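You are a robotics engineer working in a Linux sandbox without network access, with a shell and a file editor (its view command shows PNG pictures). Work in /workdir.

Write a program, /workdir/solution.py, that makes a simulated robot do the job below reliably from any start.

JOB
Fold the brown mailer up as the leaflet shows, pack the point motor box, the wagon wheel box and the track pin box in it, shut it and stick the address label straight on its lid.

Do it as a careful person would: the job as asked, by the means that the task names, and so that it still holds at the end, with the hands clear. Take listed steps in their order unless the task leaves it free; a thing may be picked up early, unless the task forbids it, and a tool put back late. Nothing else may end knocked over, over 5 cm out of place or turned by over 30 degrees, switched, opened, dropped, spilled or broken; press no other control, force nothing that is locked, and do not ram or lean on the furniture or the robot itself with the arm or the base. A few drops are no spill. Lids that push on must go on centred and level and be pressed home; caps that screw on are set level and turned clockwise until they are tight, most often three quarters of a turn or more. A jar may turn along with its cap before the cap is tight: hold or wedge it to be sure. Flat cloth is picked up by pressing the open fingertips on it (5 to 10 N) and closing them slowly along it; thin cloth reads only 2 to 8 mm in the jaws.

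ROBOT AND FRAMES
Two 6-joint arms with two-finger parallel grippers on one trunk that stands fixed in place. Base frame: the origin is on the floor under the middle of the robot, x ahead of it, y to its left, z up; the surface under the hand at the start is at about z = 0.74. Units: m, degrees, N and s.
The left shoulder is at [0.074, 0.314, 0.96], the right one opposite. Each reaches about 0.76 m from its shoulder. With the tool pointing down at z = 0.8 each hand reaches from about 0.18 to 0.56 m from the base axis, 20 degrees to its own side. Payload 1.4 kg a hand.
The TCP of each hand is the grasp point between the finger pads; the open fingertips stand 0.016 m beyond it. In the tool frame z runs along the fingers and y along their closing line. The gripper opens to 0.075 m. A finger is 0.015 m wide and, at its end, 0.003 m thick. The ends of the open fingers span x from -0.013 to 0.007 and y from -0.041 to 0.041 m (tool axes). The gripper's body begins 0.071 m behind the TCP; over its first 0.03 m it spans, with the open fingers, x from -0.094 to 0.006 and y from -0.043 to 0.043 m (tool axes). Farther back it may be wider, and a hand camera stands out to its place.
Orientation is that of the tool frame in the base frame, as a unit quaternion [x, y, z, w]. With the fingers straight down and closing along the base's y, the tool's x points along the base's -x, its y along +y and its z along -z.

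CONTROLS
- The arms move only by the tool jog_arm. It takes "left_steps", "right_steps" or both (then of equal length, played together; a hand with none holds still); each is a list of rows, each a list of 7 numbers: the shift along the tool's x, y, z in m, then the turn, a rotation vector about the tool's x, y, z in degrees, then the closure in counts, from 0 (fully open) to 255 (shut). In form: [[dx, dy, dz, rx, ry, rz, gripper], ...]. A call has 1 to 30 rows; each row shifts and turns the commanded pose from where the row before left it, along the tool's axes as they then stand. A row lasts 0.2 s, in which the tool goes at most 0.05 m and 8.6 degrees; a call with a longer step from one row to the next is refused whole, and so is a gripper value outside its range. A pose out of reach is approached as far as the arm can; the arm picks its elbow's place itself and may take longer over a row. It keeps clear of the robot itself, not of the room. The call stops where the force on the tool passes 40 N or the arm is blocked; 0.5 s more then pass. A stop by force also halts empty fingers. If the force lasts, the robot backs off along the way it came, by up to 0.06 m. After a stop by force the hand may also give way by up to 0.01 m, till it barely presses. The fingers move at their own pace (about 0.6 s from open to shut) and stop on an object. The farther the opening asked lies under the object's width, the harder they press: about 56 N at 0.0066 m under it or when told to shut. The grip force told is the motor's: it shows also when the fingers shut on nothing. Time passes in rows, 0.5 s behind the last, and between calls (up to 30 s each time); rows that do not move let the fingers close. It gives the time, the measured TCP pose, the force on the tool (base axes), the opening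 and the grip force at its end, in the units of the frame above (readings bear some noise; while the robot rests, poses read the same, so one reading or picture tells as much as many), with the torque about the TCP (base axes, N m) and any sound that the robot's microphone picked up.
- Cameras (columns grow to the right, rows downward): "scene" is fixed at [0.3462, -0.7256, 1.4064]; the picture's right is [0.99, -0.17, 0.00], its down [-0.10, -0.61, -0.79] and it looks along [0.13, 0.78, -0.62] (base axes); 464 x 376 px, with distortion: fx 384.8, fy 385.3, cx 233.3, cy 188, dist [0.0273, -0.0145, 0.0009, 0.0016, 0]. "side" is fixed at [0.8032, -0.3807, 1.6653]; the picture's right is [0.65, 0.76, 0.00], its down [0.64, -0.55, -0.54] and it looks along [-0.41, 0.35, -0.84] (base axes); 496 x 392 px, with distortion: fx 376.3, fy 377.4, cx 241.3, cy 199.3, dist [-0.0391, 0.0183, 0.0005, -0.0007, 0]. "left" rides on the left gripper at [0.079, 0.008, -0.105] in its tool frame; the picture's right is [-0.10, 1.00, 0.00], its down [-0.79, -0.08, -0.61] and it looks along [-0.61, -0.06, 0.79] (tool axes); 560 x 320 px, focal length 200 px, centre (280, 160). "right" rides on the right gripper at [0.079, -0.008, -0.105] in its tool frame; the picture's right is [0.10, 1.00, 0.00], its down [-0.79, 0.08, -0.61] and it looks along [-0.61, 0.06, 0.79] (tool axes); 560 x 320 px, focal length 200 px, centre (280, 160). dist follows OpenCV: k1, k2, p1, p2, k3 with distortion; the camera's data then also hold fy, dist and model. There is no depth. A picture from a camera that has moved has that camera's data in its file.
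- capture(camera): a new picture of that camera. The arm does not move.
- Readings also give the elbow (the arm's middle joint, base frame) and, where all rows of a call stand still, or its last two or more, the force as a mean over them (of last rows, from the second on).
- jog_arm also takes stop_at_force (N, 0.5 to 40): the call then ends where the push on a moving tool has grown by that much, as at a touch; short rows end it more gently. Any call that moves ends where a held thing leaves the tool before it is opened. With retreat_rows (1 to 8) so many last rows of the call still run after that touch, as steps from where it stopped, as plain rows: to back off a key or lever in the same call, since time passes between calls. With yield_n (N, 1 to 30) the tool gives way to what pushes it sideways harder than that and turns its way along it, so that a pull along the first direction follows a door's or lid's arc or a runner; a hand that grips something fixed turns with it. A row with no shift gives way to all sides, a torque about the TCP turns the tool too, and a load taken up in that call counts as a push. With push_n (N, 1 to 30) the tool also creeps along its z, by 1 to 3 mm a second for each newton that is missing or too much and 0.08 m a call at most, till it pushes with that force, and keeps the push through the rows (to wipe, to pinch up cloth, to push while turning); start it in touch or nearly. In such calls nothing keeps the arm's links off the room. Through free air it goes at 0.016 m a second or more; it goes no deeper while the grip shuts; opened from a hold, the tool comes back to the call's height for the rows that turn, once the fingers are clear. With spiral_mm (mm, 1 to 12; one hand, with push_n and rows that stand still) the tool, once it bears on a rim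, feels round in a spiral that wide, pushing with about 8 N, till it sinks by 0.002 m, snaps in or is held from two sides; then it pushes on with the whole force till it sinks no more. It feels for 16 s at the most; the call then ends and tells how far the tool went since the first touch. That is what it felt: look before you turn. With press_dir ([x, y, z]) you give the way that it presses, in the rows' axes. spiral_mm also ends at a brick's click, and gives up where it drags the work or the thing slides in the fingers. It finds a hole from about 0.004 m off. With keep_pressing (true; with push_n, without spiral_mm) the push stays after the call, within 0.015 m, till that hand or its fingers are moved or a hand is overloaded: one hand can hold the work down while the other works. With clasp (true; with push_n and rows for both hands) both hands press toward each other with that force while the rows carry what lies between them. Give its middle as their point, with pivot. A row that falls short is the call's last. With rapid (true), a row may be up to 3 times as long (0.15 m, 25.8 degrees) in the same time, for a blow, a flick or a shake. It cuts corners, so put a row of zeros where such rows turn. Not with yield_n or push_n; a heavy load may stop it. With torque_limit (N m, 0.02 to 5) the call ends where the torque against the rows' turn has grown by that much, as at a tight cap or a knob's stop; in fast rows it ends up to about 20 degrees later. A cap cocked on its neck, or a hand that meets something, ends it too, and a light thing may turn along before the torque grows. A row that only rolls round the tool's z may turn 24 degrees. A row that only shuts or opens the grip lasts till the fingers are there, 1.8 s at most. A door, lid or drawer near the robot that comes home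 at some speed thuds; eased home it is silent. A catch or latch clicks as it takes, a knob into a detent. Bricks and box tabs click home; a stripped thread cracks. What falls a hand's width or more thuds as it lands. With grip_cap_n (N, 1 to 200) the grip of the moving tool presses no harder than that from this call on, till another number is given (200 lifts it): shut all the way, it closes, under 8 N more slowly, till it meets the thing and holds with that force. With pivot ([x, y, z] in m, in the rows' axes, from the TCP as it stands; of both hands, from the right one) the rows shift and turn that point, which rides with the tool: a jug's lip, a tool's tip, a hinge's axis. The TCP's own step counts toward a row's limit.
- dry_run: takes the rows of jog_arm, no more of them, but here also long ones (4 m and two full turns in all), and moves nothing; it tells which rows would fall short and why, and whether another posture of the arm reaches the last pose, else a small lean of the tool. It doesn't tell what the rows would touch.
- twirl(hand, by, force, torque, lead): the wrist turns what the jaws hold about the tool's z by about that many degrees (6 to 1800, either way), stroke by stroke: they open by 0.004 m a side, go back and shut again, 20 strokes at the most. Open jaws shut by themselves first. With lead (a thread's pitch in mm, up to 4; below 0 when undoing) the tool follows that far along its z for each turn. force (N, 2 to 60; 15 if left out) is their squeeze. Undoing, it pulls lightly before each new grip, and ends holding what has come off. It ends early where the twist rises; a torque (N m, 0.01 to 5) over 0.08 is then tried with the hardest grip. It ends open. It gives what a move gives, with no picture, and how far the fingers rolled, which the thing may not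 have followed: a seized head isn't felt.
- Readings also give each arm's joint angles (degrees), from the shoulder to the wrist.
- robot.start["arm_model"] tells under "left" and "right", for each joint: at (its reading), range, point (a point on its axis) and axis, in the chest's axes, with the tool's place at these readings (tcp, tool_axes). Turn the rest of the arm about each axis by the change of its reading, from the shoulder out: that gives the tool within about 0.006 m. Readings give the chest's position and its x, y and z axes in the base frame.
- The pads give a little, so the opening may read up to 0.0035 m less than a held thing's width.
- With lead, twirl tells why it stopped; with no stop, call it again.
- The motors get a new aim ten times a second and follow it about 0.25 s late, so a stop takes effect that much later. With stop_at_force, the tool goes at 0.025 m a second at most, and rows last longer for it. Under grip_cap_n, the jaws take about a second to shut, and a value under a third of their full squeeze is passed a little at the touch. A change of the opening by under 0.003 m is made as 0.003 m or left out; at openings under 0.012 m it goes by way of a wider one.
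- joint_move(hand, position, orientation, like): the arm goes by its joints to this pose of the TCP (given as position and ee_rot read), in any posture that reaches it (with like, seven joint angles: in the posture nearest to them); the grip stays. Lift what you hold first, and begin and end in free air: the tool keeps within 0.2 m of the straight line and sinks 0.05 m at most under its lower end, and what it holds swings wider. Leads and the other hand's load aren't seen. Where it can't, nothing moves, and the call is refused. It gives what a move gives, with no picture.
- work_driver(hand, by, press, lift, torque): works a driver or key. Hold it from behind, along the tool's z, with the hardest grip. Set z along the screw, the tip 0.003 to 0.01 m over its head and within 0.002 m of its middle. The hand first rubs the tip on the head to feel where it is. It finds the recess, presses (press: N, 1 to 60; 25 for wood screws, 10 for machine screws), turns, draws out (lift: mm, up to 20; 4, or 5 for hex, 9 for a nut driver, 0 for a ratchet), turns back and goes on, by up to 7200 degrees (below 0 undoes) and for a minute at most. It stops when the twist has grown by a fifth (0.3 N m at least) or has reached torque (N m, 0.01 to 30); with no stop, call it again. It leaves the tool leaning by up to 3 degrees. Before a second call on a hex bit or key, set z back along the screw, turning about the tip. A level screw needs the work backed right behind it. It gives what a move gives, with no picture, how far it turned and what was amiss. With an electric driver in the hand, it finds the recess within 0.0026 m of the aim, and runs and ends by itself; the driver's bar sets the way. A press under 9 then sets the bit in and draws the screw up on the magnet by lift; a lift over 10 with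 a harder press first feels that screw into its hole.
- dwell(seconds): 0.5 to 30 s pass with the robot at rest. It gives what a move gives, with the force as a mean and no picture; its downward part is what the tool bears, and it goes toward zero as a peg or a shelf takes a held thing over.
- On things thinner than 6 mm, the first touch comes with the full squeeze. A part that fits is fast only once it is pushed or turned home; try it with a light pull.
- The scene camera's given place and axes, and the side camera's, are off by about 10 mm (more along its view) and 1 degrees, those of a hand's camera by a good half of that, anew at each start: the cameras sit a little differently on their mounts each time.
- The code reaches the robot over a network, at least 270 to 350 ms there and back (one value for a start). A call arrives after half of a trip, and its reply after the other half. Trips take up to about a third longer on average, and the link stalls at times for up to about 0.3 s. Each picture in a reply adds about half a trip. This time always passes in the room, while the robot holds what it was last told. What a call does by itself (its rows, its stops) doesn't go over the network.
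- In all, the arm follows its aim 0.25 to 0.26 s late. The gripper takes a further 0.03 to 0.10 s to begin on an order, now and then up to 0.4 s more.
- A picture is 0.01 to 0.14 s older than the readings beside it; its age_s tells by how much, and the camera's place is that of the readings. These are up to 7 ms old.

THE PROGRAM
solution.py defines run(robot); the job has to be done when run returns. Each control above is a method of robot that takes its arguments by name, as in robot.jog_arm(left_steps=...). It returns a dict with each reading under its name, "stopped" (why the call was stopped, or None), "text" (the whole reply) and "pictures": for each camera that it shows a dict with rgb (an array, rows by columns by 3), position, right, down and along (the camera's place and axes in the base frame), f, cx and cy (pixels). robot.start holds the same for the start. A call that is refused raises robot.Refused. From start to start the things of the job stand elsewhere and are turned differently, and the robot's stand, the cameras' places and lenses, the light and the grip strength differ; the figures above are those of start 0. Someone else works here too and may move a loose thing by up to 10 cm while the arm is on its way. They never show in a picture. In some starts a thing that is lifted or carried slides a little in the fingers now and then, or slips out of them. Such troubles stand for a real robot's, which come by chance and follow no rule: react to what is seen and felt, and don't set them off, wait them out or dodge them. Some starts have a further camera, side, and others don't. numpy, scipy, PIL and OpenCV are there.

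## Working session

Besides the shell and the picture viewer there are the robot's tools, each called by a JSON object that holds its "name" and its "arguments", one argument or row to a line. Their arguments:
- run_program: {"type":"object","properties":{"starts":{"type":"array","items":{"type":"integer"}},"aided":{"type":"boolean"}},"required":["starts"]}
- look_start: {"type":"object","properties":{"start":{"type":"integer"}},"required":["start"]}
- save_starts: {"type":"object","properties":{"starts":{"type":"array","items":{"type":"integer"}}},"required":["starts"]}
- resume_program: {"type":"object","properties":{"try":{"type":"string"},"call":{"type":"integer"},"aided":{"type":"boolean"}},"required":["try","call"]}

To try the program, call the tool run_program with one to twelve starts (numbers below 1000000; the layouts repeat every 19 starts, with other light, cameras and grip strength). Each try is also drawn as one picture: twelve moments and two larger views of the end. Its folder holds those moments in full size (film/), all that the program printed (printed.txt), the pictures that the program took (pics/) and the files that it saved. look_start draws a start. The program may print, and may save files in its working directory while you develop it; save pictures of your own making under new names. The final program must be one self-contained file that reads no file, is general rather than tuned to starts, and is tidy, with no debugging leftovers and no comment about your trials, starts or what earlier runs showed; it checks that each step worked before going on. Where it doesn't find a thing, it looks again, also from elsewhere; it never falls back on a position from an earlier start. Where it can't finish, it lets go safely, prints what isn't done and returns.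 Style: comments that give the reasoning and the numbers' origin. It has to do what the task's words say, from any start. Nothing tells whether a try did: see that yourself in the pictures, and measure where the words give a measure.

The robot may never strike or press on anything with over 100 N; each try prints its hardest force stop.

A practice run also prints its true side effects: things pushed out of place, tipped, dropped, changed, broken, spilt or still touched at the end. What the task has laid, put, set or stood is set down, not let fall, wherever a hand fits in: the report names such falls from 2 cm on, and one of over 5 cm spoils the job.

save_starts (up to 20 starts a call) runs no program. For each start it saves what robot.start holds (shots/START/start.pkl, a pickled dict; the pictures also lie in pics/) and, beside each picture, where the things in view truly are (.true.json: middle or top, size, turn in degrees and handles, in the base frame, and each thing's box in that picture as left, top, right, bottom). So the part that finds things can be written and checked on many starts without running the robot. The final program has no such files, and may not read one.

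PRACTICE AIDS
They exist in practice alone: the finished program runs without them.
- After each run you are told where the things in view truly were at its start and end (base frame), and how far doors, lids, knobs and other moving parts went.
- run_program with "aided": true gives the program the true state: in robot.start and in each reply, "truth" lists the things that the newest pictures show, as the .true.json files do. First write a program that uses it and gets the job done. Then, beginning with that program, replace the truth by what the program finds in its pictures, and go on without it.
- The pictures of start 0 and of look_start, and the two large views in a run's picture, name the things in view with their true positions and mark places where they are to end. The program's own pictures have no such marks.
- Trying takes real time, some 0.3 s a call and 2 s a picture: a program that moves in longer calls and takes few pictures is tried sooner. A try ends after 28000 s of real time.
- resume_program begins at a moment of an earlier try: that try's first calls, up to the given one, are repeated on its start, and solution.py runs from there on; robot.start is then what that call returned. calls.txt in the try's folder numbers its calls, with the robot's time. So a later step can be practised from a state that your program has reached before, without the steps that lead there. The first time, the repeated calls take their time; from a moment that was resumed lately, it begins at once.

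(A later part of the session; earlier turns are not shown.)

```bash
cd /workdir; cat src/c_mailer.py src/e_room.py src/f_job.py
```

```text
# ---------------------------------------------------------------- the mailer

# The mailer's frame lies on the table under the middle of its floor: x runs from the front wall
# to the lid, y to the left. The blank's measures are taken from pictures of it lying flat.
CARD = 3.0
HALF_X, HALF_Y = 56.5, 93.3         # the floor, crease to crease
WALL = 73.2                         # height of a wall, crease to crease
EAR_Y, LID_Y, LID = 90.0, 82.0, 110.0
TOP = 76.0                          # height of the shut lid's upper face
STRIP, INNER = 6.8, 71.0            # the top and the inner leaf of a side wall


def mirrored(half):
    return half + [(x, -y) for x, y in half[::-1]]


def blank():
    """Panels as name: (parent, point on the crease, crease axis, convex outline), parents first.

    Floor and back wall share a crease that always lies on the table, so both count their angle from the table.
    """
    mid, back, top = CARD / 2, HALF_X + WALL, HALF_Y + WALL
    panels = {"floor": (None, (HALF_X, 0, 0), (0, 1, 0), mirrored([(-HALF_X, HALF_Y), (HALF_X, HALF_Y)])),
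              "front": ("floor", (-HALF_X, 0, mid), (0, 1, 0), mirrored([(-129.1, EAR_Y), (-HALF_X, EAR_Y)])),
              "back": (None, (HALF_X, 0, mid), (0, -1, 0), mirrored([(HALF_X, EAR_Y), (back, EAR_Y)])),
              "lid": ("back", (back, 0, mid), (0, -1, 0), mirrored([(back, LID_Y), (back + LID, LID_Y)])),
              "tuck": ("lid", (back + LID, 0, mid), (0, -1, 0),
                       mirrored([(back + LID, 77.4), (290, 77.4), (302.6, 72.3), (307.9, 59.5)]))}
    ear = [(60.5, EAR_Y), (60.5, 142.1), (111.5, 142.1), (126.3, 118), (127.3, EAR_Y)]
    wing = [(133, LID_Y), (138, 100), (151, 121.5), (165, 134.5), (181, 146), (211, 146), (234, LID_Y)]
    for hand, s in SIDE.items():
        for name, parent, y, outline in (
                ("front ear", "front", EAR_Y, [(-x, y) for x, y in ear]),
                ("back ear", "back", EAR_Y, ear),
                ("outer", "floor", HALF_Y, [(-58, HALF_Y), (-58, top), (58, top), (58, HALF_Y)]),
                ("top", hand + " outer", top, [(-53, top), (-53, top + STRIP), (53, top + STRIP), (53, top)]),
                ("inner", hand + " top", top + STRIP, [(-52.7, top + STRIP), (-51.8, top + STRIP + INNER),
                                                       (51.8, top + STRIP + INNER), (52.7, top + STRIP)]),
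                ("wing", "lid", LID_Y, wing)):
            panels[f"{hand} {name}"] = (parent, (0, s * y, mid), (s, 0, 0), [(a, s * b) for a, b in outline])
    # Outlines run anticlockwise, so that an edge's outward normal lies to its right.
    return {n: (p, np.array(c, float), a,
                cv2.convexHull(np.array(o, np.float32))[:, 0].astype(float)) for n, (p, c, a, o) in panels.items()}


PANELS = blank()
CREASES = list(PANELS)
SLABS = {n: Solid([np.array([(*p, z) for p in panel[3] for z in (0, CARD)])]) for n, panel in PANELS.items()}


def unfold(angles):
    """Pose of every panel in the mailer's frame, from a dict of crease angles (flat where none is given)."""
    poses = {}
    for name, (parent, point, axis, _) in PANELS.items():
        poses[name] = poses.get(parent, np.eye(4)) @ about(point, axis, angles.get(name, 0.0))
    return poses


# ---------------------------------------------------------------- keeping clear

# The stand that carries the arms, measured in the fixed cameras' pictures; it overhangs the table.
# The robot refuses poses that come within about 12 mm of it.
STAND = Solid([block((-100, 170), (-430, 430), (850, 880))], 25)


class Posture:
    """An arm at given joint readings, with what is needed to measure its room."""

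    def __init__(self, arm, q=None, opening=None):
        self.q = arm.aim_q if q is None else q
        self.tool, self.read = arm.true(self.q), arm.chain(self.q)[0]
        self.solids = hand_solids(int(round(arm.grip if opening is None else opening)))
        self.balls, self.radii = arm.links(self.q)
        self.load = arm.load

    def as_read(self):
        """The robot guards itself by its readings, not by where it truly is."""
        twin = copy(self)
        twin.tool = self.read
        return twin

    def from_body(self, solid, T, first=0):
        """Room between a solid and all of the arm but its fingers."""
        links = solid.distance(carry(inverse(T), self.balls[first:])) - self.radii[first:]
        return min(links.min(), clearance(self.solids[1], self.tool, solid, T))

    def from_fingers(self, solid, T):
        room = clearance(self.solids[0], self.tool, solid, T)
        return min(room, clearance(self.load[0], self.tool @ self.load[1], solid, T)) if self.load else room

    def from_arm(self, other):
        links = np.linalg.norm(self.balls[:, None] - other.balls, axis=2) - self.radii[:, None] - other.radii
        mine = [min(self.from_body(s, other.tool), self.from_fingers(s, other.tool)) for s in other.solids]
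        theirs = [(s.distance(carry(inverse(self.tool), other.balls)) - other.radii).min() for s in self.solids]
        return min(links.min(), *mine, *theirs)

    def room(self, things, other=None):
        """Room to everything, by name; a name that starts with "fingers" is the fingers' room."""
        guarded, lowest = self.as_read(), [carry(self.tool, s.points)[:, 2].min() for s in self.solids]
        out = {"fingers table": lowest[0] - TABLE, "table": min(lowest[1], (self.balls[:, 2] - self.radii).min()) - TABLE,
               "stand": min(guarded.from_body(STAND, np.eye(4), 8), guarded.from_fingers(STAND, np.eye(4))) - 12}
        for name, (solid, T) in things.items():
            out[name], out["fingers " + name] = self.from_body(solid, T), self.from_fingers(solid, T)
        if other:
            out["other arm"] = min(self.from_arm(other), guarded.from_arm(other.as_read()))
        return out


def other_hand(hand):
    return HANDS[hand == "left"]


def panels_of(mailer):
    return {name: (SLABS[name], T) for name, T in zip(PANELS, mailer.panels)}


def route(arm, goal, opening, things, other, guard=0.0):
    """Joint readings that lead through free air from where the arm is to the goal's, or None.

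    The stops on offer lie up, back and aside from both ends, on the arm's own side, and at random
    near those. The shortest way over them is tried, and a leg that is not free is struck out.
    """
    def room(q):
        return np.array(list(Posture(arm, q, opening).room(things, other).values()))

    def far(a, b):
        return abs(a - b) @ [1, 1, 0.8, 0.4, 0.3, 0.2]      # about 8 mm of the hand's way a unit

    ends = [(q, room(q)) for q in (arm.aim_q, goal)]
    # The robot guards itself against its stand and its other arm, so there the margin only has to spare a refusal.
    margin = np.array([{"stand": guard, "other arm": 10 + guard}.get(n, 18) for n in Posture(arm).room(things, other)])

    def fits(q):
        """Near its ends a route may be as tight as they are; from there the margin grows."""
        return (room(q) >= np.min([margin] + [np.minimum(r, r / 2) - 2 + 0.5 * far(q, end) for end, r in ends], axis=0)).all()

    @cache
    def free(i, k):
        count = int(np.ceil(max(far(stops[i], stops[k]) / 2.5, 1)))
        return all(fits(stops[i] + (stops[k] - stops[i]) * n / count) for n in sorted(range(1, count), key=lambda n: -(n & -n)))

    def offers():
        """More and more stops: none, then the likely ones, then random ones."""
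        yield []
        poses = [pose(distance * unit(way)) @ arm.true(q) for q, _ in ends for distance in (45, 130)
                 for way in (UP, -arm.true(q)[:3, 2], (-1, arm.side, 1), (0, arm.side, 0.2))]
        yield ([arm.solve(T, ends[i // 8][0])[0] for i, T in enumerate(poses)]
               + [arm.reach(tool((x, y * arm.side, 940), (20, 0)))[0] for x, y in ((320, 240), (340, 400), (480, 420))])
        for _ in range(4):
            yield [np.clip(stops[i] + dice.normal(0, [10, 10, 12, 18, 18, 30]), arm.low(), arm.high())
                   for i in dice.integers(len(stops), size=25)]

    stops, dice = [arm.aim_q, goal], np.random.default_rng(0)
    for offer in offers():
        stops += filter(fits, offer)
        cost = (far(np.array(stops)[:, None], np.array(stops)) + 5) ** 2    # short legs are likelier to be free
        while (before := dijkstra(cost, indices=1, return_predecessors=True)[1])[0] > 0:
            way = [0]
            while way[-1] != 1:
                way.append(before[way[-1]])
            blocked = next((leg for leg in zip(way, way[1:]) if not free(*sorted(leg))), None)
            if not blocked:
                for i in range(len(way) - 2, 0, -1):
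                    if free(*sorted((way[i - 1], way[i + 1]))):
                        del way[i]
                return [stops[i] for i in way[1:]]
            cost[blocked] = cost[blocked[::-1]] = 0
    return None


# ---------------------------------------------------------------- what is known, and the basic moves

SAG = 5.5       # degrees by which the back wall stands steeper when the floor is flat than when the blank is tipped
LOOKOUTS = ((420, 330, 0), (340, 200, -50), (330, 400, 50), (520, 250, -60), (400, 60, -75), (330, 120, -120))


class Job:
    """What is known of the table, and the moves that every step is made of."""

    def __init__(self, robot):
        self.rig = Rig(robot)
        self.arms = self.rig.arms
        self.mailer, self.tipped = None, False
        self.edge = 0.0             # the table reaches at least this near the robot
        self.boxes, self.label, self.board, self.leaflet = other_things()
        self.rests = {}
        self.busy = set()           # hands that hold the mailer and must stay

    @property
    def frame(self):
        return self.mailer.frame

    @property
    def angles(self):
        return self.mailer.angles

    def expect(self, angles):
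        self.mailer = self.mailer.folded(angles)

    def obstacles(self):
        things = (*self.boxes, self.label, self.board, self.leaflet)
        return {t.name: (t.solid, t.frame) for t in things if t.frame is not None}

    def world(self, mailer=None):
        return {**self.obstacles(), **(panels_of(mailer or self.lying(self.tipped)) if self.mailer else {})}

    def cameras(self, first=None):
        return list(dict.fromkeys([first or "scene", *self.rig.fixed, *HANDS]))

    # ---- looking

    def lying(self, tipped):
        """With its front up and its back not yet, the blank may tip back until the lid lies on the table."""
        return self.mailer.folded({"floor": self.angles["back"] - SAG, "back": 0}) if tipped else self.mailer

    def see(self, first=None, ranges=None, least=1, doubt=2.0):
        """Fit the mailer anew, taking one camera after another until its place and the angles with these ranges are certain.

        What a hand's camera shows of that arm's error becomes its trim, so that hand and mailer
        agree where they are about to meet.
        """
        ranges, cameras = ranges or {}, self.cameras(first)

        def measured(tipped, frame):
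            wanted = {name: span for name, span in ranges.items() if not (tipped and name == "back")}
            return measure(views, Mailer(frame, self.lying(tipped).angles), wanted)

        views = [self.rig.look(camera) for camera in cameras[:least - 1]]
        for camera in cameras[least - 1:]:
            views.append(self.rig.look(camera))
            fit = measured(self.tipped, self.frame)
            if fit.met > 70 and fit.share > 0.6 and all(fit.doubt[c] < doubt and lead > 10 for c, lead in fit.leads.items()):
                break
        else:
            for tipped in (False, True)[:1 + (self.angles["front"] > 30 and 20 < self.angles["back"] < 50)]:
                if fit.share < 0.7 and tipped != self.tipped:
                    fit = max(fit, measured(tipped, self.frame), key=lambda f: f.score)
                if fit.share < 0.55:    # it has been pushed, or someone has moved it
                    shape = self.lying(tipped)
                    moved = max((fit_mailer(views, Mailer(frame, shape.angles), (12, 12, 0, 0, 0, 5), only=~moved_by(ranges))
                                 for frame in mailer_thing(shape).places(views)), key=lambda f: f.score, default=fit)
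                    fit = max(fit, measured(tipped, moved.frame), key=lambda f: f.score)
            if fit.share < 0.4 or fit.met < 60:
                raise Trouble("the mailer is not to be seen in the shape expected")
        for view, found in zip(views, fit.cameras):
            if view.hand and view.hand not in self.busy:
                self.arms[view.hand].trim = found @ inverse(view.pose) @ self.arms[view.hand].trim
        self.mailer = Mailer(fit.frame, {**self.angles, **{c: fit.angles[c] for name in fit.leads for c in alike(name, 0)}})
        self.tipped = fit.angles["floor"] > 10
        if self.tipped:
            self.expect({"back": fit.angles["floor"] + SAG})
        return fit

    def spot(self, thing, hand, fixed=False):
        """Find a thing where it was, else anywhere; if need be, the hands go to look from other places."""
        views = [self.rig.look(camera) for camera in (self.rig.fixed if fixed else [hand])]
        if thing.frame is not None and thing.find(views, thing.frame, rise=0 if fixed else 2):
            return
        views += [] if fixed else [self.rig.look(camera) for camera in self.rig.fixed]
        for spy, target in [(None, None)] + [(h, tool((x, y * SIDE[h], 920), (15, 0), facing * SIDE[h]))
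                                              for h in (hand, other_hand(hand)) for x, y, facing in LOOKOUTS]:
            if spy and spy not in self.busy:
                q, miss = self.arms[spy].reach(target)
                if miss > 10 or min(self.room(spy, q, OPEN).values()) < 15:
                    continue
                self.travel(spy, target, OPEN)
                views = [self.rig.look(camera) for camera in (spy, *self.rig.fixed)]
            if thing.find(views):
                return
        raise Trouble(f"the {thing.name} is nowhere to be seen")

    # ---- moving through free air

    def room(self, hand, q, opening):
        return Posture(self.arms[hand], q, opening).room(self.world(), Posture(self.arms[other_hand(hand)]))

    def travel(self, hand, target, opening=None, like=None):
        """Go round everything to a pose; the other hand makes way if it has to and is free to."""
        arm, other = self.arms[hand], other_hand(hand)
        opening = arm.grip if opening is None else opening
        if np.linalg.norm(gap(arm.true(arm.aim_q), target)) > 70:
            arm.trim = np.eye(4)
        goal, miss = arm.reach(target) if like is None else arm.solve(target, like)
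        if miss > 15:
            raise Trouble(f"the {hand} hand cannot reach {np.round(target[:3, 3])}")
        for guard in (0, 12, 24):
            arm.unbias()
            way = None
            if self.room(hand, goal, opening)["other arm"] > 70 or other in self.busy or self.parked(other):
                way = route(arm, goal, max(opening, arm.grip), self.world(), Posture(self.arms[other]), guard)
            if way is None and other not in self.busy and not self.parked(other):
                self.park(other)
                continue
            if way is None:
                break
            stopped = self.rig.play({hand: self.rig.thin(arm, [(q, opening) for q in way])}, may_stop=True)
            if not stopped:
                return
            if "reach" not in stopped:
                raise Trouble(f"the {hand} arm was stopped on its way: {stopped}")
        raise Trouble(f"the {hand} hand finds no free way to {np.round(target[:3, 3])}")

    def rest(self, hand):
        """Where a hand waits: aside, facing the mailer, and hiding the least of it from the fixed cameras."""
        if hand not in self.rests:
            arm, k = self.arms[hand], SIDE[hand]
            eyes = np.array([View(self.rig.robot.start["pictures"][c]).told[:3, 3] for c in self.rig.fixed])[:, None, None]
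            rays = unit(block(range(280, 560, 40), range(-180, 181, 60), [780])[:, None] - eyes)

            def hidden(T):
                balls, radii = arm.links(arm.reach(T)[0])
                balls, radii = np.r_[balls, [carry(T, (-30, 0, -80))]], np.r_[radii, 70]
                return (np.linalg.norm(cross(rays, balls - eyes), axis=-1) < radii + 10).any(-1).mean()

            self.rests[hand] = min((tool((x, k * y, 950), (20 * cosd(facing), -20 * k * sind(facing)), -facing * k) for x, y, facing in
                                    ((320, 370, 65), (270, 470, 50), (200, 540, 30), (440, 400, 70))), key=lambda T: round(8 * hidden(T)))
        return self.rests[hand]

    def parked(self, hand):
        return np.linalg.norm(gap(self.arms[hand].now(), self.rest(hand))) < 50

    def park(self, *hands):
        for hand in hands or HANDS:
            if not self.parked(hand):
                self.travel(hand, self.rest(hand))

    def approach(self, hand, key, opening, like=None, thing=None, **looking):
        """Go to the pose that `key` gives for the mailer, or the thing, as it then is, and look again from there."""
        for _ in range(3):
            target = key()
            self.travel(hand, target, opening, like)
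            if thing:
                self.spot(thing, hand)
            else:
                self.see(hand, **looking)
            if np.linalg.norm(gap(target, key())) < 12:
                self.rig.go(hand, key(), slack=15)
                return self.rig.settle(hand)
        raise Trouble("it does not stay where it was seen")

    def rating(self, hand, keys, opening, ignore=(), enough=8.0, spare=12.0):
        """The least room, up to enough, that a hand has at these (pose, mailer); it counts against them if they are barely in reach."""
        arm = self.arms[hand]
        worst, q = enough, arm.reach(keys[0][0])[0]
        for target, mailer in keys:
            q, miss = arm.solve(target, q)
            farther = arm.solve(pose(spare * unit((target[:3, 3] - arm.points[0]) * (1, 1, 0))) @ target, q)[1]
            room = Posture(arm, q, opening).room(self.world(mailer))
            worst = min(worst, enough - miss - farther / 3 + 0.5, *(v for n, v in room.items() if not n.startswith(("fingers table", *ignore))))
        return worst

    def feasible(self, hand, options, opening, ignore=(), enough=8.0, spare=12.0):
        """The first of the options (value, keys) that has enough room, else the best."""
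        rated = []
        for value, keys in options:
            rated.append((self.rating(hand, keys, opening, ignore, enough, spare), value))
            if rated[-1][0] >= enough:
                break
        return max(rated, key=lambda r: r[0])[1]

    # ---- holding and letting go

    def hold(self, hand, spots, force, against, shapes=({},), z=CARD + 1):
        """Press the card down with the shut fingertips, in a posture that leaves room for the other hand's poses."""
        arm, other, k = self.arms[hand], self.arms[other_hand(hand)], SIDE[hand]
        q = other.reach(against[0])[0]
        postures = [Posture(other, q := other.solve(T, q)[0], 50) for T in against]
        worlds = [self.world(self.mailer.folded(shape)) for shape in shapes]

        under = ["fingers table"] + ["fingers " + n for n, T in unfold({**self.angles, **shapes[0]}).items() if abs(T[2, 2]) > 0.999]

        def key(choice, up):
            inward, spot, forward, facing = choice
            return self.frame @ tool((*spot, z + up), (forward, -k * inward), -k * facing)

        def room(choice):
            q, miss = arm.reach(key(choice, 8))
            mine = Posture(arm, q, 0)
            rooms = [v + 12 * (n in under) for world in worlds for n, v in mine.room(world).items()]
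            return min(20 - miss, *rooms, *(mine.from_arm(p) - 5 for p in postures))

        rated = []
        for choice in product((12, 25, 40), spots, (5, -5, 15, 28), (0, 30, 60, 90)):
            rated.append((room(choice), choice))
            if rated[-1][0] > 16:
                break
        choice = max(rated)[1]
        B_LOG("    hold", round(max(rated)[0]), choice)
        self.approach(hand, lambda: key(choice, 12 + self.tipped * (HALF_X + 10 - choice[1][0]) * 0.75), 0)
        self.busy.add(hand)
        self.tipped = False
        self.rig.touch(hand, key(choice, 0), force=force)

    def lift(self, *hands):
        for hand in hands:
            here = self.arms[hand].now()
            self.rig.go(hand, here, raised(here, 25), slack=30, may_stop=True)
            self.busy.discard(hand)

    def release(self, hand, opening=16, distance=45):
        """Open the jaws and draw the fingers straight back."""
        self.rig.grasp(hand, opening, may_stop=True)
        self.rig.go(hand, withdrawn(self.arms[hand].true(self.arms[hand].aim_q), distance), slack=40)
        self.busy.discard(hand)

    def let_go(self):
        """After a mishap: free both hands and take them out of the way."""
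        self.busy.clear()
        for hand, arm in self.arms.items():
            arm.load = None
            if not self.parked(hand):
                self.rig.go(hand, (arm.now(), min(arm.opening + 14, OPEN)), may_stop=True, slack=40, grip_cap_n=200)
                here = arm.now()

                def room(way):
                    return sum(min(self.room(hand, arm.solve(pose(t * way) @ here, arm.q)[0], arm.grip).values()) for t in (0.3, 0.6, 1))

                ways = [45 * unit(a * UP - b * here[:3, 2] + (c, 0, 0)) for a, b, c in ((0.3, 1, 0), (1, 1, 0), (1, 0, 0), (1, 0, 0.7))]
                self.rig.go(hand, pose(max(ways, key=room)) @ here, speed=60, may_stop=True, slack=60)
        self.park()

    def insist(self, what, act, check, tries=4):
        """Act until the check says that it has worked."""
        upset = False
        for attempt in range(tries + 1):
            try:
                if upset:
                    self.let_go()
                if attempt and check():
                    return
                upset = False
                if attempt < tries:
                    act()
            except (Trouble, self.rig.robot.Refused) as trouble:
                print(f"{what}: {trouble}")
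                upset = True
        raise Defeat(what)

    # ---- where to work

    def station(self, nominal, leeway, shapes=({},), hands=(), front=45.0):
        """A frame near the nominal (x, y, yaw) at which the mailer's shapes and these hand poses (in its frame) clear its neighbours.

        The table must reach `front` mm nearer than its middle. Where the mailer will do as it lies, that is the answer.
        """
        outlines = [np.vstack([carry(T, SLABS[n].points[::3]) for n, T in unfold({**self.angles, **s}).items()]) for s in ({}, *shapes)]
        grips = [carry(T, solid.points[::3]) for T, opening in hands for solid in hand_solids(opening)]
        points, here = np.vstack(outlines + grips), np.r_[self.frame[:2, 3], yaw_of(self.frame)]

        def crowding(place, points, margin):
            return sum(max(margin - solid.distance(carry(inverse(T) @ level(*place), points)).min(), 0) ** 2
                       for solid, T in (*self.obstacles().values(), (STAND, np.eye(4)))) / 9

        def cost(place):
            on_the_way = sum(crowding(here + t * (place - here), outlines[0], 6) for t in (0.3, 0.65))
            return ((((place - nominal) / leeway) ** 2).sum() + crowding(place, points, 16) + on_the_way
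                    + max(self.edge + front - place[0], 0) ** 2 / 16)

        moves = block(*[(-1, 0, 1)] * 3) * leeway
        place = min([here, *(nominal + 1.5 * moves)], key=cost)
        for scale in (1, 1, 0.5, 0.5, 0.25, 0.25):
            place = min(place + scale * moves, key=cost)
        return self.frame if cost(here) < cost(place) + 1.5 else level(*place)


# ---------------------------------------------------------------- the survey

# Postures from which a hand looks at the blank: shift from the anchor, lean and facing (all for
# the left hand), and opening. They differ in every joint, so that each joint's error shows.
SIGHTS = (((0, 0, 170), (15, -15), -20, 75), ((-20, 50, 110), (0, 0), 0, 0), ((0, 150, 90), (5, -48), 0, 75),
          ((-10, 60, 110), (45, -10), 10, 75), ((40, -30, 110), (30, -10), 30, 0), ((0, 20, 100), (15, -15), -80, 75),
          ((-60, 0, 130), (20, 5), -120, 0), ((60, 40, 90), (35, -25), -40, 75))


def find_neighbours(job, views):
    """Find what lies round the mailer, so that it can be kept clear of."""
    views = [masked(view, job.mailer, PANELS) for view in views]
    for thing in (job.leaflet, *job.boxes, job.board):
        thing.find(views, lenient=True)
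    job.spot(job.label, "right", fixed=True)
    job.park()


def survey(job):
    """Find the flat blank, and learn from it how the arms and cameras truly stand."""
    rig = job.rig
    job.park("left", "right")
    for _ in range(3):
        views = [rig.look(c) for c in job.cameras()]
        blank = mailer_thing(Mailer(np.eye(4)))
        if not blank.find(views, lenient=True):
            continue
        job.mailer = Mailer(blank.frame)
        job.label.find(views, lenient=True)
        job.leaflet.find(views)
        sights = [sight(view, job.mailer) for view in views]
        anchor = np.clip(job.frame[:3, 3], (350, -30, TABLE), (400, 30, TABLE))
        for hand, k in SIDE.items():
            for (x, y, z), lean, facing, opening in SIGHTS:
                target = tool(anchor + (x, k * y, z), (lean[0], k * lean[1]), k * facing)
                q, miss = job.arms[hand].reach(target)
                if miss < 10 and min(job.room(hand, q, opening).values()) > 20:
                    job.travel(hand, target, opening)
                    sights.append(sight(rig.look(hand), job.mailer))
            job.park(hand)
        # The sightings fit together only if the blank has lain still meanwhile.
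        again = sight(rig.look("scene"), job.mailer)
        if not sights[0] or not again or np.linalg.norm(inverse(again[1])[:3, 3] - inverse(sights[0][1])[:3, 3]) > 3:
            continue
        sights = [s for s in sights if s]
        if all(sum(s[0].hand == hand for s in sights) >= 4 for hand in HANDS):
            job.mailer = Mailer(calibrate(rig, sights, job.frame))
            for view, seen, _ in sights:
                view.pose = job.frame @ seen
            find_neighbours(job, [s[0] for s in sights])
            # The blank lay with its nearest corner no more than about 20 mm over the table's edge.
            job.edge = min(carry(T, SLABS[n].points)[:, 0].min() for n, T in zip(PANELS, job.mailer.panels)) + 20
            B_MARK(job, "cal")
            return
    raise Trouble("the flat blank was not seen well enough")
```

```bash
cd /workdir; cat src/g_tray.py
```

```text
# ---------------------------------------------------------------- folding the tray

FINGERS_ON_CARD = tuple("fingers " + name for name in PANELS)


def shift_mailer(job, choose, move):
    """Bring the mailer to the place that `choose` picks, by the given way of moving it."""
    def check():
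        job.see()
        return np.linalg.norm(gap(job.frame, choose()) * (1, 1, 1, 1, 1, 3)) < 9

    if choose() is not job.frame:
        job.insist("moving the mailer", lambda: move(job, choose()), check)


def slide(job, goal):
    """Move the blank by fingertips pressed on its side walls, which still lie flat.

    A fingertip grips card only a little better than card grips the table. So one hand drives and
    presses hard; the other is only a light pivot, for as long as the blank has to turn.
    """
    spots = {hand: (0, 128 * k, 0) for hand, k in SIDE.items()}
    pivot, driver = sorted(HANDS, key=lambda h: np.linalg.norm(carry(goal, spots[h]) - carry(job.frame, spots[h])))
    rig, arm = job.rig, job.arms[driver]

    def turned():
        return about(carry(job.frame, spots[pivot]), UP, gap(job.frame, goal)[5]) @ job.frame

    def press(hand, force, frames):
        k = SIDE[hand]
        keys = [tool((x, k * 128, 0), (forward, -12 * k), -facing * k)
                for x, forward, facing in product((0, 20, -20, 40), (12, 0, -10, 25), (0, 40, 80, 110))]
        mailers = [Mailer(frame, job.angles) for frame in frames]
        key = job.feasible(hand, [(T, [(raised(m.frame @ T, 16), m) for m in mailers]) for T in keys], 0)
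        job.approach(hand, lambda: raised(job.frame @ key, 16), 0)
        job.busy.add(hand)
        rig.touch(hand, raised(job.frame @ key, CARD + 1), force=force)

    def drive(target):
        """The soft wrist trails by up to 30 mm and digs in or eases off as it does: hence short, watched steps."""
        for _ in range(10):
            tip = carry(arm.now(), TIP)
            on_card = carry(inverse(job.frame), tip)
            way = carry(target(), on_card) - tip
            if np.linalg.norm(way) < 4 or not covers(driver + " outer", on_card[None, :2], 3)[0]:
                return
            share = min(1, 28 / np.linalg.norm(way))
            rig.go(driver, pose(share * way + np.clip((arm.force[2] - 14) / 3, -2.5, 5) * UP) @ arm.true(arm.aim_q), speed=50, slack=20)
            job.mailer = Mailer(between(job.frame, target(), 0.7 * share), job.angles)
            job.see()

    turning = abs(gap(job.frame, goal)[5]) > 1.5
    if turning:
        press(pivot, 5, [job.frame])
    press(driver, 14, [job.frame, turned(), goal])
    if turning:
        drive(turned)
        job.lift(pivot)
    drive(lambda: goal)
    job.lift(driver)


class Flap:
    """A panel that is raised off the table: a frame on its crease, the side (y) that it lies to, and its width."""

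    def __init__(self, job, name, hand, x, y, yaw, side, width):
        self.job, self.name, self.hand, self.side, self.width = job, name, hand, side, width
        self.on_mailer = level(x, y, yaw, 0)

    @property
    def crease(self):
        return self.job.frame @ self.on_mailer

    def key(self, out, z, lean, pitch, on):
        """The hand across the crease, leaning outward, with its point `on` so far out and up."""
        return self.crease @ fork((0, self.side * out, z), -self.side * lean, pitch, 0, on)


def nip(job, flap, top=31.0):
    """Give a flat flap its first few degrees.

    No finger gets under card that lies on the table. So one fingertip stands hard on the crease,
    the other is squeezed against the cut edge, and the hand rocks about the first.
    """
    rig, hand, k, r = job.rig, flap.hand, flap.side, flap.width
    arm, opening = job.arms[hand], min(r + 3, OPEN)
    outer, inner = TIP + (0, k * opening / 2, 0), TIP - (0, k * (opening / 2 + 1.5), 0)
    pitch = job.feasible(hand, [(p, [(flap.key(r, 2, a, p, outer), job.mailer) for a in (6, -top)]) for p in (0, 7, 14)],
                         int(opening), FINGERS_ON_CARD, spare=25)
    edge = np.array([np.interp(pitch, (0, 3), (0, 5)), 0, 0])       # pitched, the tip stands on its corner

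    job.approach(hand, lambda: flap.key(r + 6, 12, 6, pitch, outer), opening)
    rig.touch(hand, flap.key(r + 6, 0, 6, pitch, outer + edge), outer + edge)
    rig.go(hand, flap.key(r + 6, 0.5, 6, pitch, outer + edge), flap.key(r - 1.5, 0.5, 6, pitch, outer + edge), speed=20, on=outer)
    stance = flap.key(r - 1, 0, np.degrees(CARD / opening), pitch, outer + edge)
    rig.go(hand, arm.pressing(stance, -8 * UP, TIP), arm.pressing(stance, -24 * UP, 0.8 * inner + 0.2 * outer), speed=25)
    for less in (6, 9, 12, 15):     # beyond about 8 N the inner tip would slip
        rig.grasp(hand, opening - less)
        if arm.squeeze > 4.5:
            break

    def rocked(angle):
        T = about(carry(stance, inner), flap.crease[:3, 0], k * angle) @ stance
        return arm.pressing(T, -np.interp(angle, (0, 14), (24, 14)) * UP, inner)

    rig.go(hand, *map(rocked, np.linspace(0, top, 4)[1:]), speed=25, on=inner, slack=25, may_stop=True)
    rig.go(hand, rocked(0.4 * top), speed=25, on=inner, slack=25, may_stop=True)
    rig.grasp(hand, min(opening + 4, OPEN))
    here, away = arm.now(), k * flap.crease[:3, 1]
    rig.go(hand, here, pose(4 * away + 6 * UP) @ here, pose(6 * away + 25 * UP) @ here, speed=40, slack=25)
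    job.see(hand, {flap.name: (-1, 20)}, least=2, doubt=1.2)


def fold_key(flap, angle, top, opening, lean, pitches):
    """The hand whose outer pad carries the flap at this angle, on the way from where it rests to `top`."""
    r = flap.width
    depth = np.clip((r * sind(flap.job.angles[flap.name]) - 1) / cosd(lean), 6, 14)
    # At first the flap's edge rests on the pad; once the flap is steeper than the finger, the tip bears on its face.
    steep = angle > 90 - lean
    out = r - np.interp(angle, (90 - lean, 110 - lean), (depth, max(depth, 13))) if steep else r
    return flap.key(out * cosd(angle) + CARD / 2 * sind(angle), out * sind(angle) + CARD / 2 * (1 - cosd(angle)),
                    np.interp(angle, (90 - lean, max(top, 100)), (lean, 0)), np.interp(angle, (15, 85), pitches),
                    TIP + (0, flap.side * opening / 2, 0 if steep else -depth))


def fold(job, flap, top, spots, opening, force, pitches=(0, 0)):
    """Get a finger under a flap that stands off the table, and bend it over to `top`; the other hand holds the blank down."""
    rig, hand, k, arm = job.rig, flap.hand, flap.side, job.arms[flap.hand]
    pad, rest = TIP + (0, k * opening / 2, 0), job.angles[flap.name]
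    angles = np.linspace(max(rest, np.degrees(5.8 / flap.width)), top, 2 + int((top - rest) / 14))

    def outside(lean, out, up):
        return pose(k * out * flap.crease[:3, 1] + up * UP) @ fold_key(flap, angles[0], top, opening, lean, pitches)

    def pushed(angle, force):
        """Low down, 1.5 N more keep the pad against the edge, which it lifts by friction."""
        push = (0, -k * (force * sind(angle) + 1.5 * cosd(angle) * (angle < 60)), force * cosd(angle))
        return arm.pressing(key(angle), flap.crease[:3, :3] @ push, pad)

    def key(angle):
        return fold_key(flap, angle, top, opening, lean, pitches)

    pitches = job.feasible(hand, [(p, [(fold_key(flap, top, top, opening, 28, p), job.mailer.folded({flap.name: top}))])
                                  for p in np.add.outer((0, 8, 16), pitches)], opening, FINGERS_ON_CARD)
    lean = job.feasible(hand, [(a, [(outside(a, 14, 0), job.mailer)]) for a in (28, 24, 20, 15)], opening, FINGERS_ON_CARD)
    job.hold(other_hand(hand), spots, 23, [key(a) for a in angles[::-3]], [{flap.name: a} for a in angles[::-3]])
    job.approach(hand, lambda: outside(lean, 14, 12), opening)
    rig.skim(hand, outside(lean, 10, 0))
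    rig.go(hand, outside(lean, -1.5, 0), speed=50, on=pad)
    rig.go(hand, *(pushed(a, force * min(1, 0.5 + (a - rest) / 60)) for a in angles[1:]), speed=60, on=pad)
    if top > 130:       # now a degree is a mm, so the blank's slip and the wrist's give are taken out
        job.expect({flap.name: top - 8})
        job.see(other_hand(hand))
        for _ in range(3):
            rig.go(hand, pose(carry(key(top), pad) - carry(arm.now(), pad)) @ arm.true(arm.aim_q), speed=30, on=pad)
    rig.go(hand, *(pushed(a, 0) for a in np.linspace(top, kept(top) - 15, 5)), speed=80, on=pad)
    job.expect({flap.name: kept(top)})
    rig.go(hand, pose(5 * k * flap.crease[:3, 1] + 40 * UP) @ arm.true(arm.aim_q), slack=20)
    job.lift(other_hand(hand))


def kept(peak):
    """The angle that this card keeps after a crease has been bent to `peak`; the rest springs back."""
    return 0.6 * (peak - 12)


def stand_up(job, flap, wanted, least, others=(), **how):
    """Nip and overbend a flat flap until it stands by itself at about the wanted angle."""
    name, tops = flap.name, [10 + wanted / 0.6]

    def act():
        if job.angles[name] < 4:
            nip(job, flap)
        if job.angles[name] > wanted - 25:     # it has fallen short; it must not go too far either
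            tops.append(min(tops[-1] + min((wanted - job.angles[name]) / 0.6, 7), 172))
        if job.angles[name] >= 4:
            fold(job, flap, tops[-1], **how)

    def check():
        job.see(flap.hand, {name: (0, 106), **dict.fromkeys(others, (-50, 6))}, least=3 if others else 2, doubt=2.5)
        return job.angles[name] >= least

    job.insist(f"folding the {name} panel", act, check, 6)


def ear_flap(job, hand):
    return Flap(job, hand + " back ear", hand, 87, SIDE[hand] * EAR_Y, 0, SIDE[hand], 52.1)


def ear_key(job, back, pitch, at=(95, 36)):
    """The right hand on the upright right back ear, by which the back wall is turned."""
    ear = unfold({"back": back, "right back ear": 90})["right back ear"]
    return job.frame @ fork(carry(ear, (at[0], -EAR_Y - at[1], CARD / 2)), 0, pitch, 0, (3, 0, 7))


def stroke(job, peak, at=(95, 36), pitches=range(55, 20, -3)):
    """Pinch the ear and pitch the hand with it: the grip is rigid, so the wall turns and the floor stays down.

    The wall gets as near to `peak` as the hand's pitch allows. Returns the poses by the wall's angle, and that angle.
    """
    rig, start = job.rig, job.angles["back"]

    def pitch(angle, choices):
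        options = [(p, [(withdrawn(ear_key(job, angle, p, at), d), job.mailer.folded({"back": angle})) for d in (0, 10)]) for p in choices]
        return job.feasible("right", options, 10, ("fingers right back ear", "fingers back", "fingers right outer"), 5, 0)

    last = pitch(peak, pitches)
    first = pitch(start, np.arange(max(last - peak + start, -24), last + 4, 3))
    peak = min(peak, start + last - first)

    def key(angle):
        return ear_key(job, angle, first + angle - start, at)

    job.approach("right", lambda: withdrawn(key(start), 35), 22, ranges={"back": (start - 6, start + 6)} if start else {})
    start = job.angles["back"]
    rig.go("right", key(start))
    rig.settle("right")
    rig.pinch("right", 0.8, 4.5)
    job.busy.add("right")
    rig.go("right", *(raised(key(a), -1) for a in np.linspace(start, peak, 8)[1:]), speed=50)
    job.expect({"back": peak})
    return key, peak


def raise_back(job):
    """Bend the back wall until it rests at over 33 degrees: less, and the lid's weight would tip the blank."""
    peaks = [0]

    def act():
        if job.angles["back"] > 20 and job.frame[0, 3] < 325:      # the raised lid now clears the leaflet
            shift_mailer(job, lambda: job.station((345, 0, 0), (10, 50, 7)), slide)
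        key, peak = stroke(job, 97)
        peaks.append(peak)
        rest = 24 + 0.48 * (peak - 59)      # less than card keeps, for the lid hangs on it
        job.rig.go("right", *(raised(key(a), -1) for a in np.linspace(peak, rest, 5)[1:]), speed=50)
        job.expect({"back": rest})
        job.release("right", 16, 35)

    def check():
        job.see("right", {"back": (0, 48)}, least=2, doubt=1)
        return job.angles["back"] > (33 if peaks[-1] > 94 else 38)

    job.insist("raising the back wall", act, check, 6)


def raise_front(job):
    """First up, with the floor held down close to the crease; then over, with the holding hand out of the wall's way."""
    hand = "left" if job.frame[1, 3] > -5 else "right"
    k, how = SIDE[hand], {"opening": 30, "force": 4, "pitches": (10, 40)}
    stand_up(job, Flap(job, "front", hand, -HALF_X, 35 * k, -90 * k, -k, 72.6), 55, 35,
             spots=[(x, -k * y) for y in (35, 50) for x in (-15, -5, 5)], **how)
    stand_up(job, Flap(job, "front", hand, -HALF_X, -20 * k, -90 * k, -k, 72.6), 88.5, 86.5, [h + " front ear" for h in HANDS],
             spots=[(x, -k * y) for y in (110, 130) for x in (25, 10, 40)], **how)


def front_ear_key(job, hand, angle, out=37.0):
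    """From above on a front ear, with the camera toward its crease, so that the last joint turns it."""
    k = SIDE[hand]
    ear = job.mailer.folded({hand + " front ear": angle}).panel(hand + " front ear")
    return ear @ astride((-HALF_X - 47, k * (EAR_Y + out), CARD / 2), (1, 0, 0), (0, -k, 0))


def turn_front_ear(job, hand):
    rig, name, k = job.rig, hand + " front ear", SIDE[hand]

    def key(angle):
        return front_ear_key(job, hand, angle)

    def act():
        # The wrist does not turn as far back as the ear stands, so the closing jaws first gather the ear in.
        options = [(a, [(key(a), job.mailer)]) for a in max(job.angles[name], 0) + np.arange(0, 45, 4)]
        first, top = 4 + job.feasible(hand, options, 12, FINGERS_ON_CARD), 162

        def over():
            return pose(carry(front_ear_key(job, hand, job.angles[name], 34), TIP) - carry(key(first), TIP)) @ key(first)

        if other_hand(hand) not in job.busy:
            job.hold(other_hand(hand), [(0, -k * 130), (-15, -k * 150)], 16, [key(a) for a in (first, 60, 110, 140, top)],
                     [{}, {"back": 90}])
        job.approach(hand, lambda: withdrawn(over(), 45), 50, ranges={name: (job.angles[name] - 20, job.angles[name] + 20)}, doubt=4)
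        rig.go(hand, over(), (key(first), 12), speed=50)
        rig.pinch(hand, 0.8, 4.5)
        rig.go(hand, *map(key, np.linspace(first, top, 13)[1:]))
        rig.wait(1)
        rig.go(hand, *map(key, np.linspace(top, 90, 7)[1:]))
        job.expect({name: 90})
        job.release(hand)

    def check():
        job.see(hand, {"front": (76, 100), name: (-50, 110)}, least=2)
        return job.angles[name] > 82

    job.insist(f"turning the {name} in", act, check)


def drag(job, goal):
    """Move the mailer by its upright front wall."""
    def grip(hand, pitch):
        k = SIDE[hand]
        return hand, lambda m: m.panel("front") @ astride((-HALF_X - 48, 24 * k, CARD / 2), (cosd(pitch), -k * sind(pitch), 0), (0, k, 0))

    hand = HANDS[int(job.frame[1, 3] + goal[1, 3] < -60)]
    ends = (job.mailer, Mailer(goal, job.angles))
    key = job.feasible(hand, [(k, [(withdrawn(k(m), d), m) for m in ends for d in (0, 45)])
                              for _, k in (grip(hand, pitch) for pitch in (0, 15, 30, -15))], 30, FINGERS_ON_CARD)
    job.lift(*job.busy)
    job.see()
    if job.tipped:
        job.hold(other_hand(hand), [(20, -SIDE[hand] * 140)], 10, [key(job.mailer)])
    job.approach(hand, lambda: withdrawn(key(job.mailer), 45), 30)
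    job.rig.go(hand, key(job.mailer))
    job.rig.pinch(hand, 0.8, 4.5)
    job.lift(*job.busy)
    carry_along(job, hand, lambda: key(job.mailer), goal)
    job.release(hand, 20)


def carry_along(job, hand, key, goal):
    keys, start = [], job.frame
    for t in (0.25, 0.5, 0.75, 1):
        job.mailer = Mailer(between(start, goal, t), job.angles)
        keys.append(key())
    job.rig.go(hand, *keys, speed=70)
    job.rig.settle(hand, 1.5)


def fold_ends(job):
    """Front and back walls up and the four ears in."""
    nips = [(ear_flap(job, hand).key(58, 0, 28, 0, TIP + (0, k * 27, 0)), 55) for hand, k in SIDE.items()]
    nips = [(inverse(job.frame) @ T, w) for T, w in nips]
    shift_mailer(job, lambda: job.station((345, 0, 0), (18, 40, 7), hands=nips), slide)
    for hand, k in SIDE.items():
        stand_up(job, ear_flap(job, hand), 90, 82, spots=[(90, -k * 45), (40, -k * 50), (30, -k * 125)], opening=50, force=2)
    B_MARK(job, "ears")
    raise_back(job)
    shift_mailer(job, lambda: job.station((430, 0, 0), (12, 45, 7), [{"back": 33}], front=138), slide)
    B_MARK(job, "back")
    raise_front(job)
    B_MARK(job, "front")
    shift_mailer(job, lambda: side_station(job, "left", -10), drag)
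    turn_front_ear(job, "left")
    job.lift("right")
    turn_front_ear(job, "right")    # the left hand stays, for now the blank would tip
    B_MARK(job, "twisted")
```

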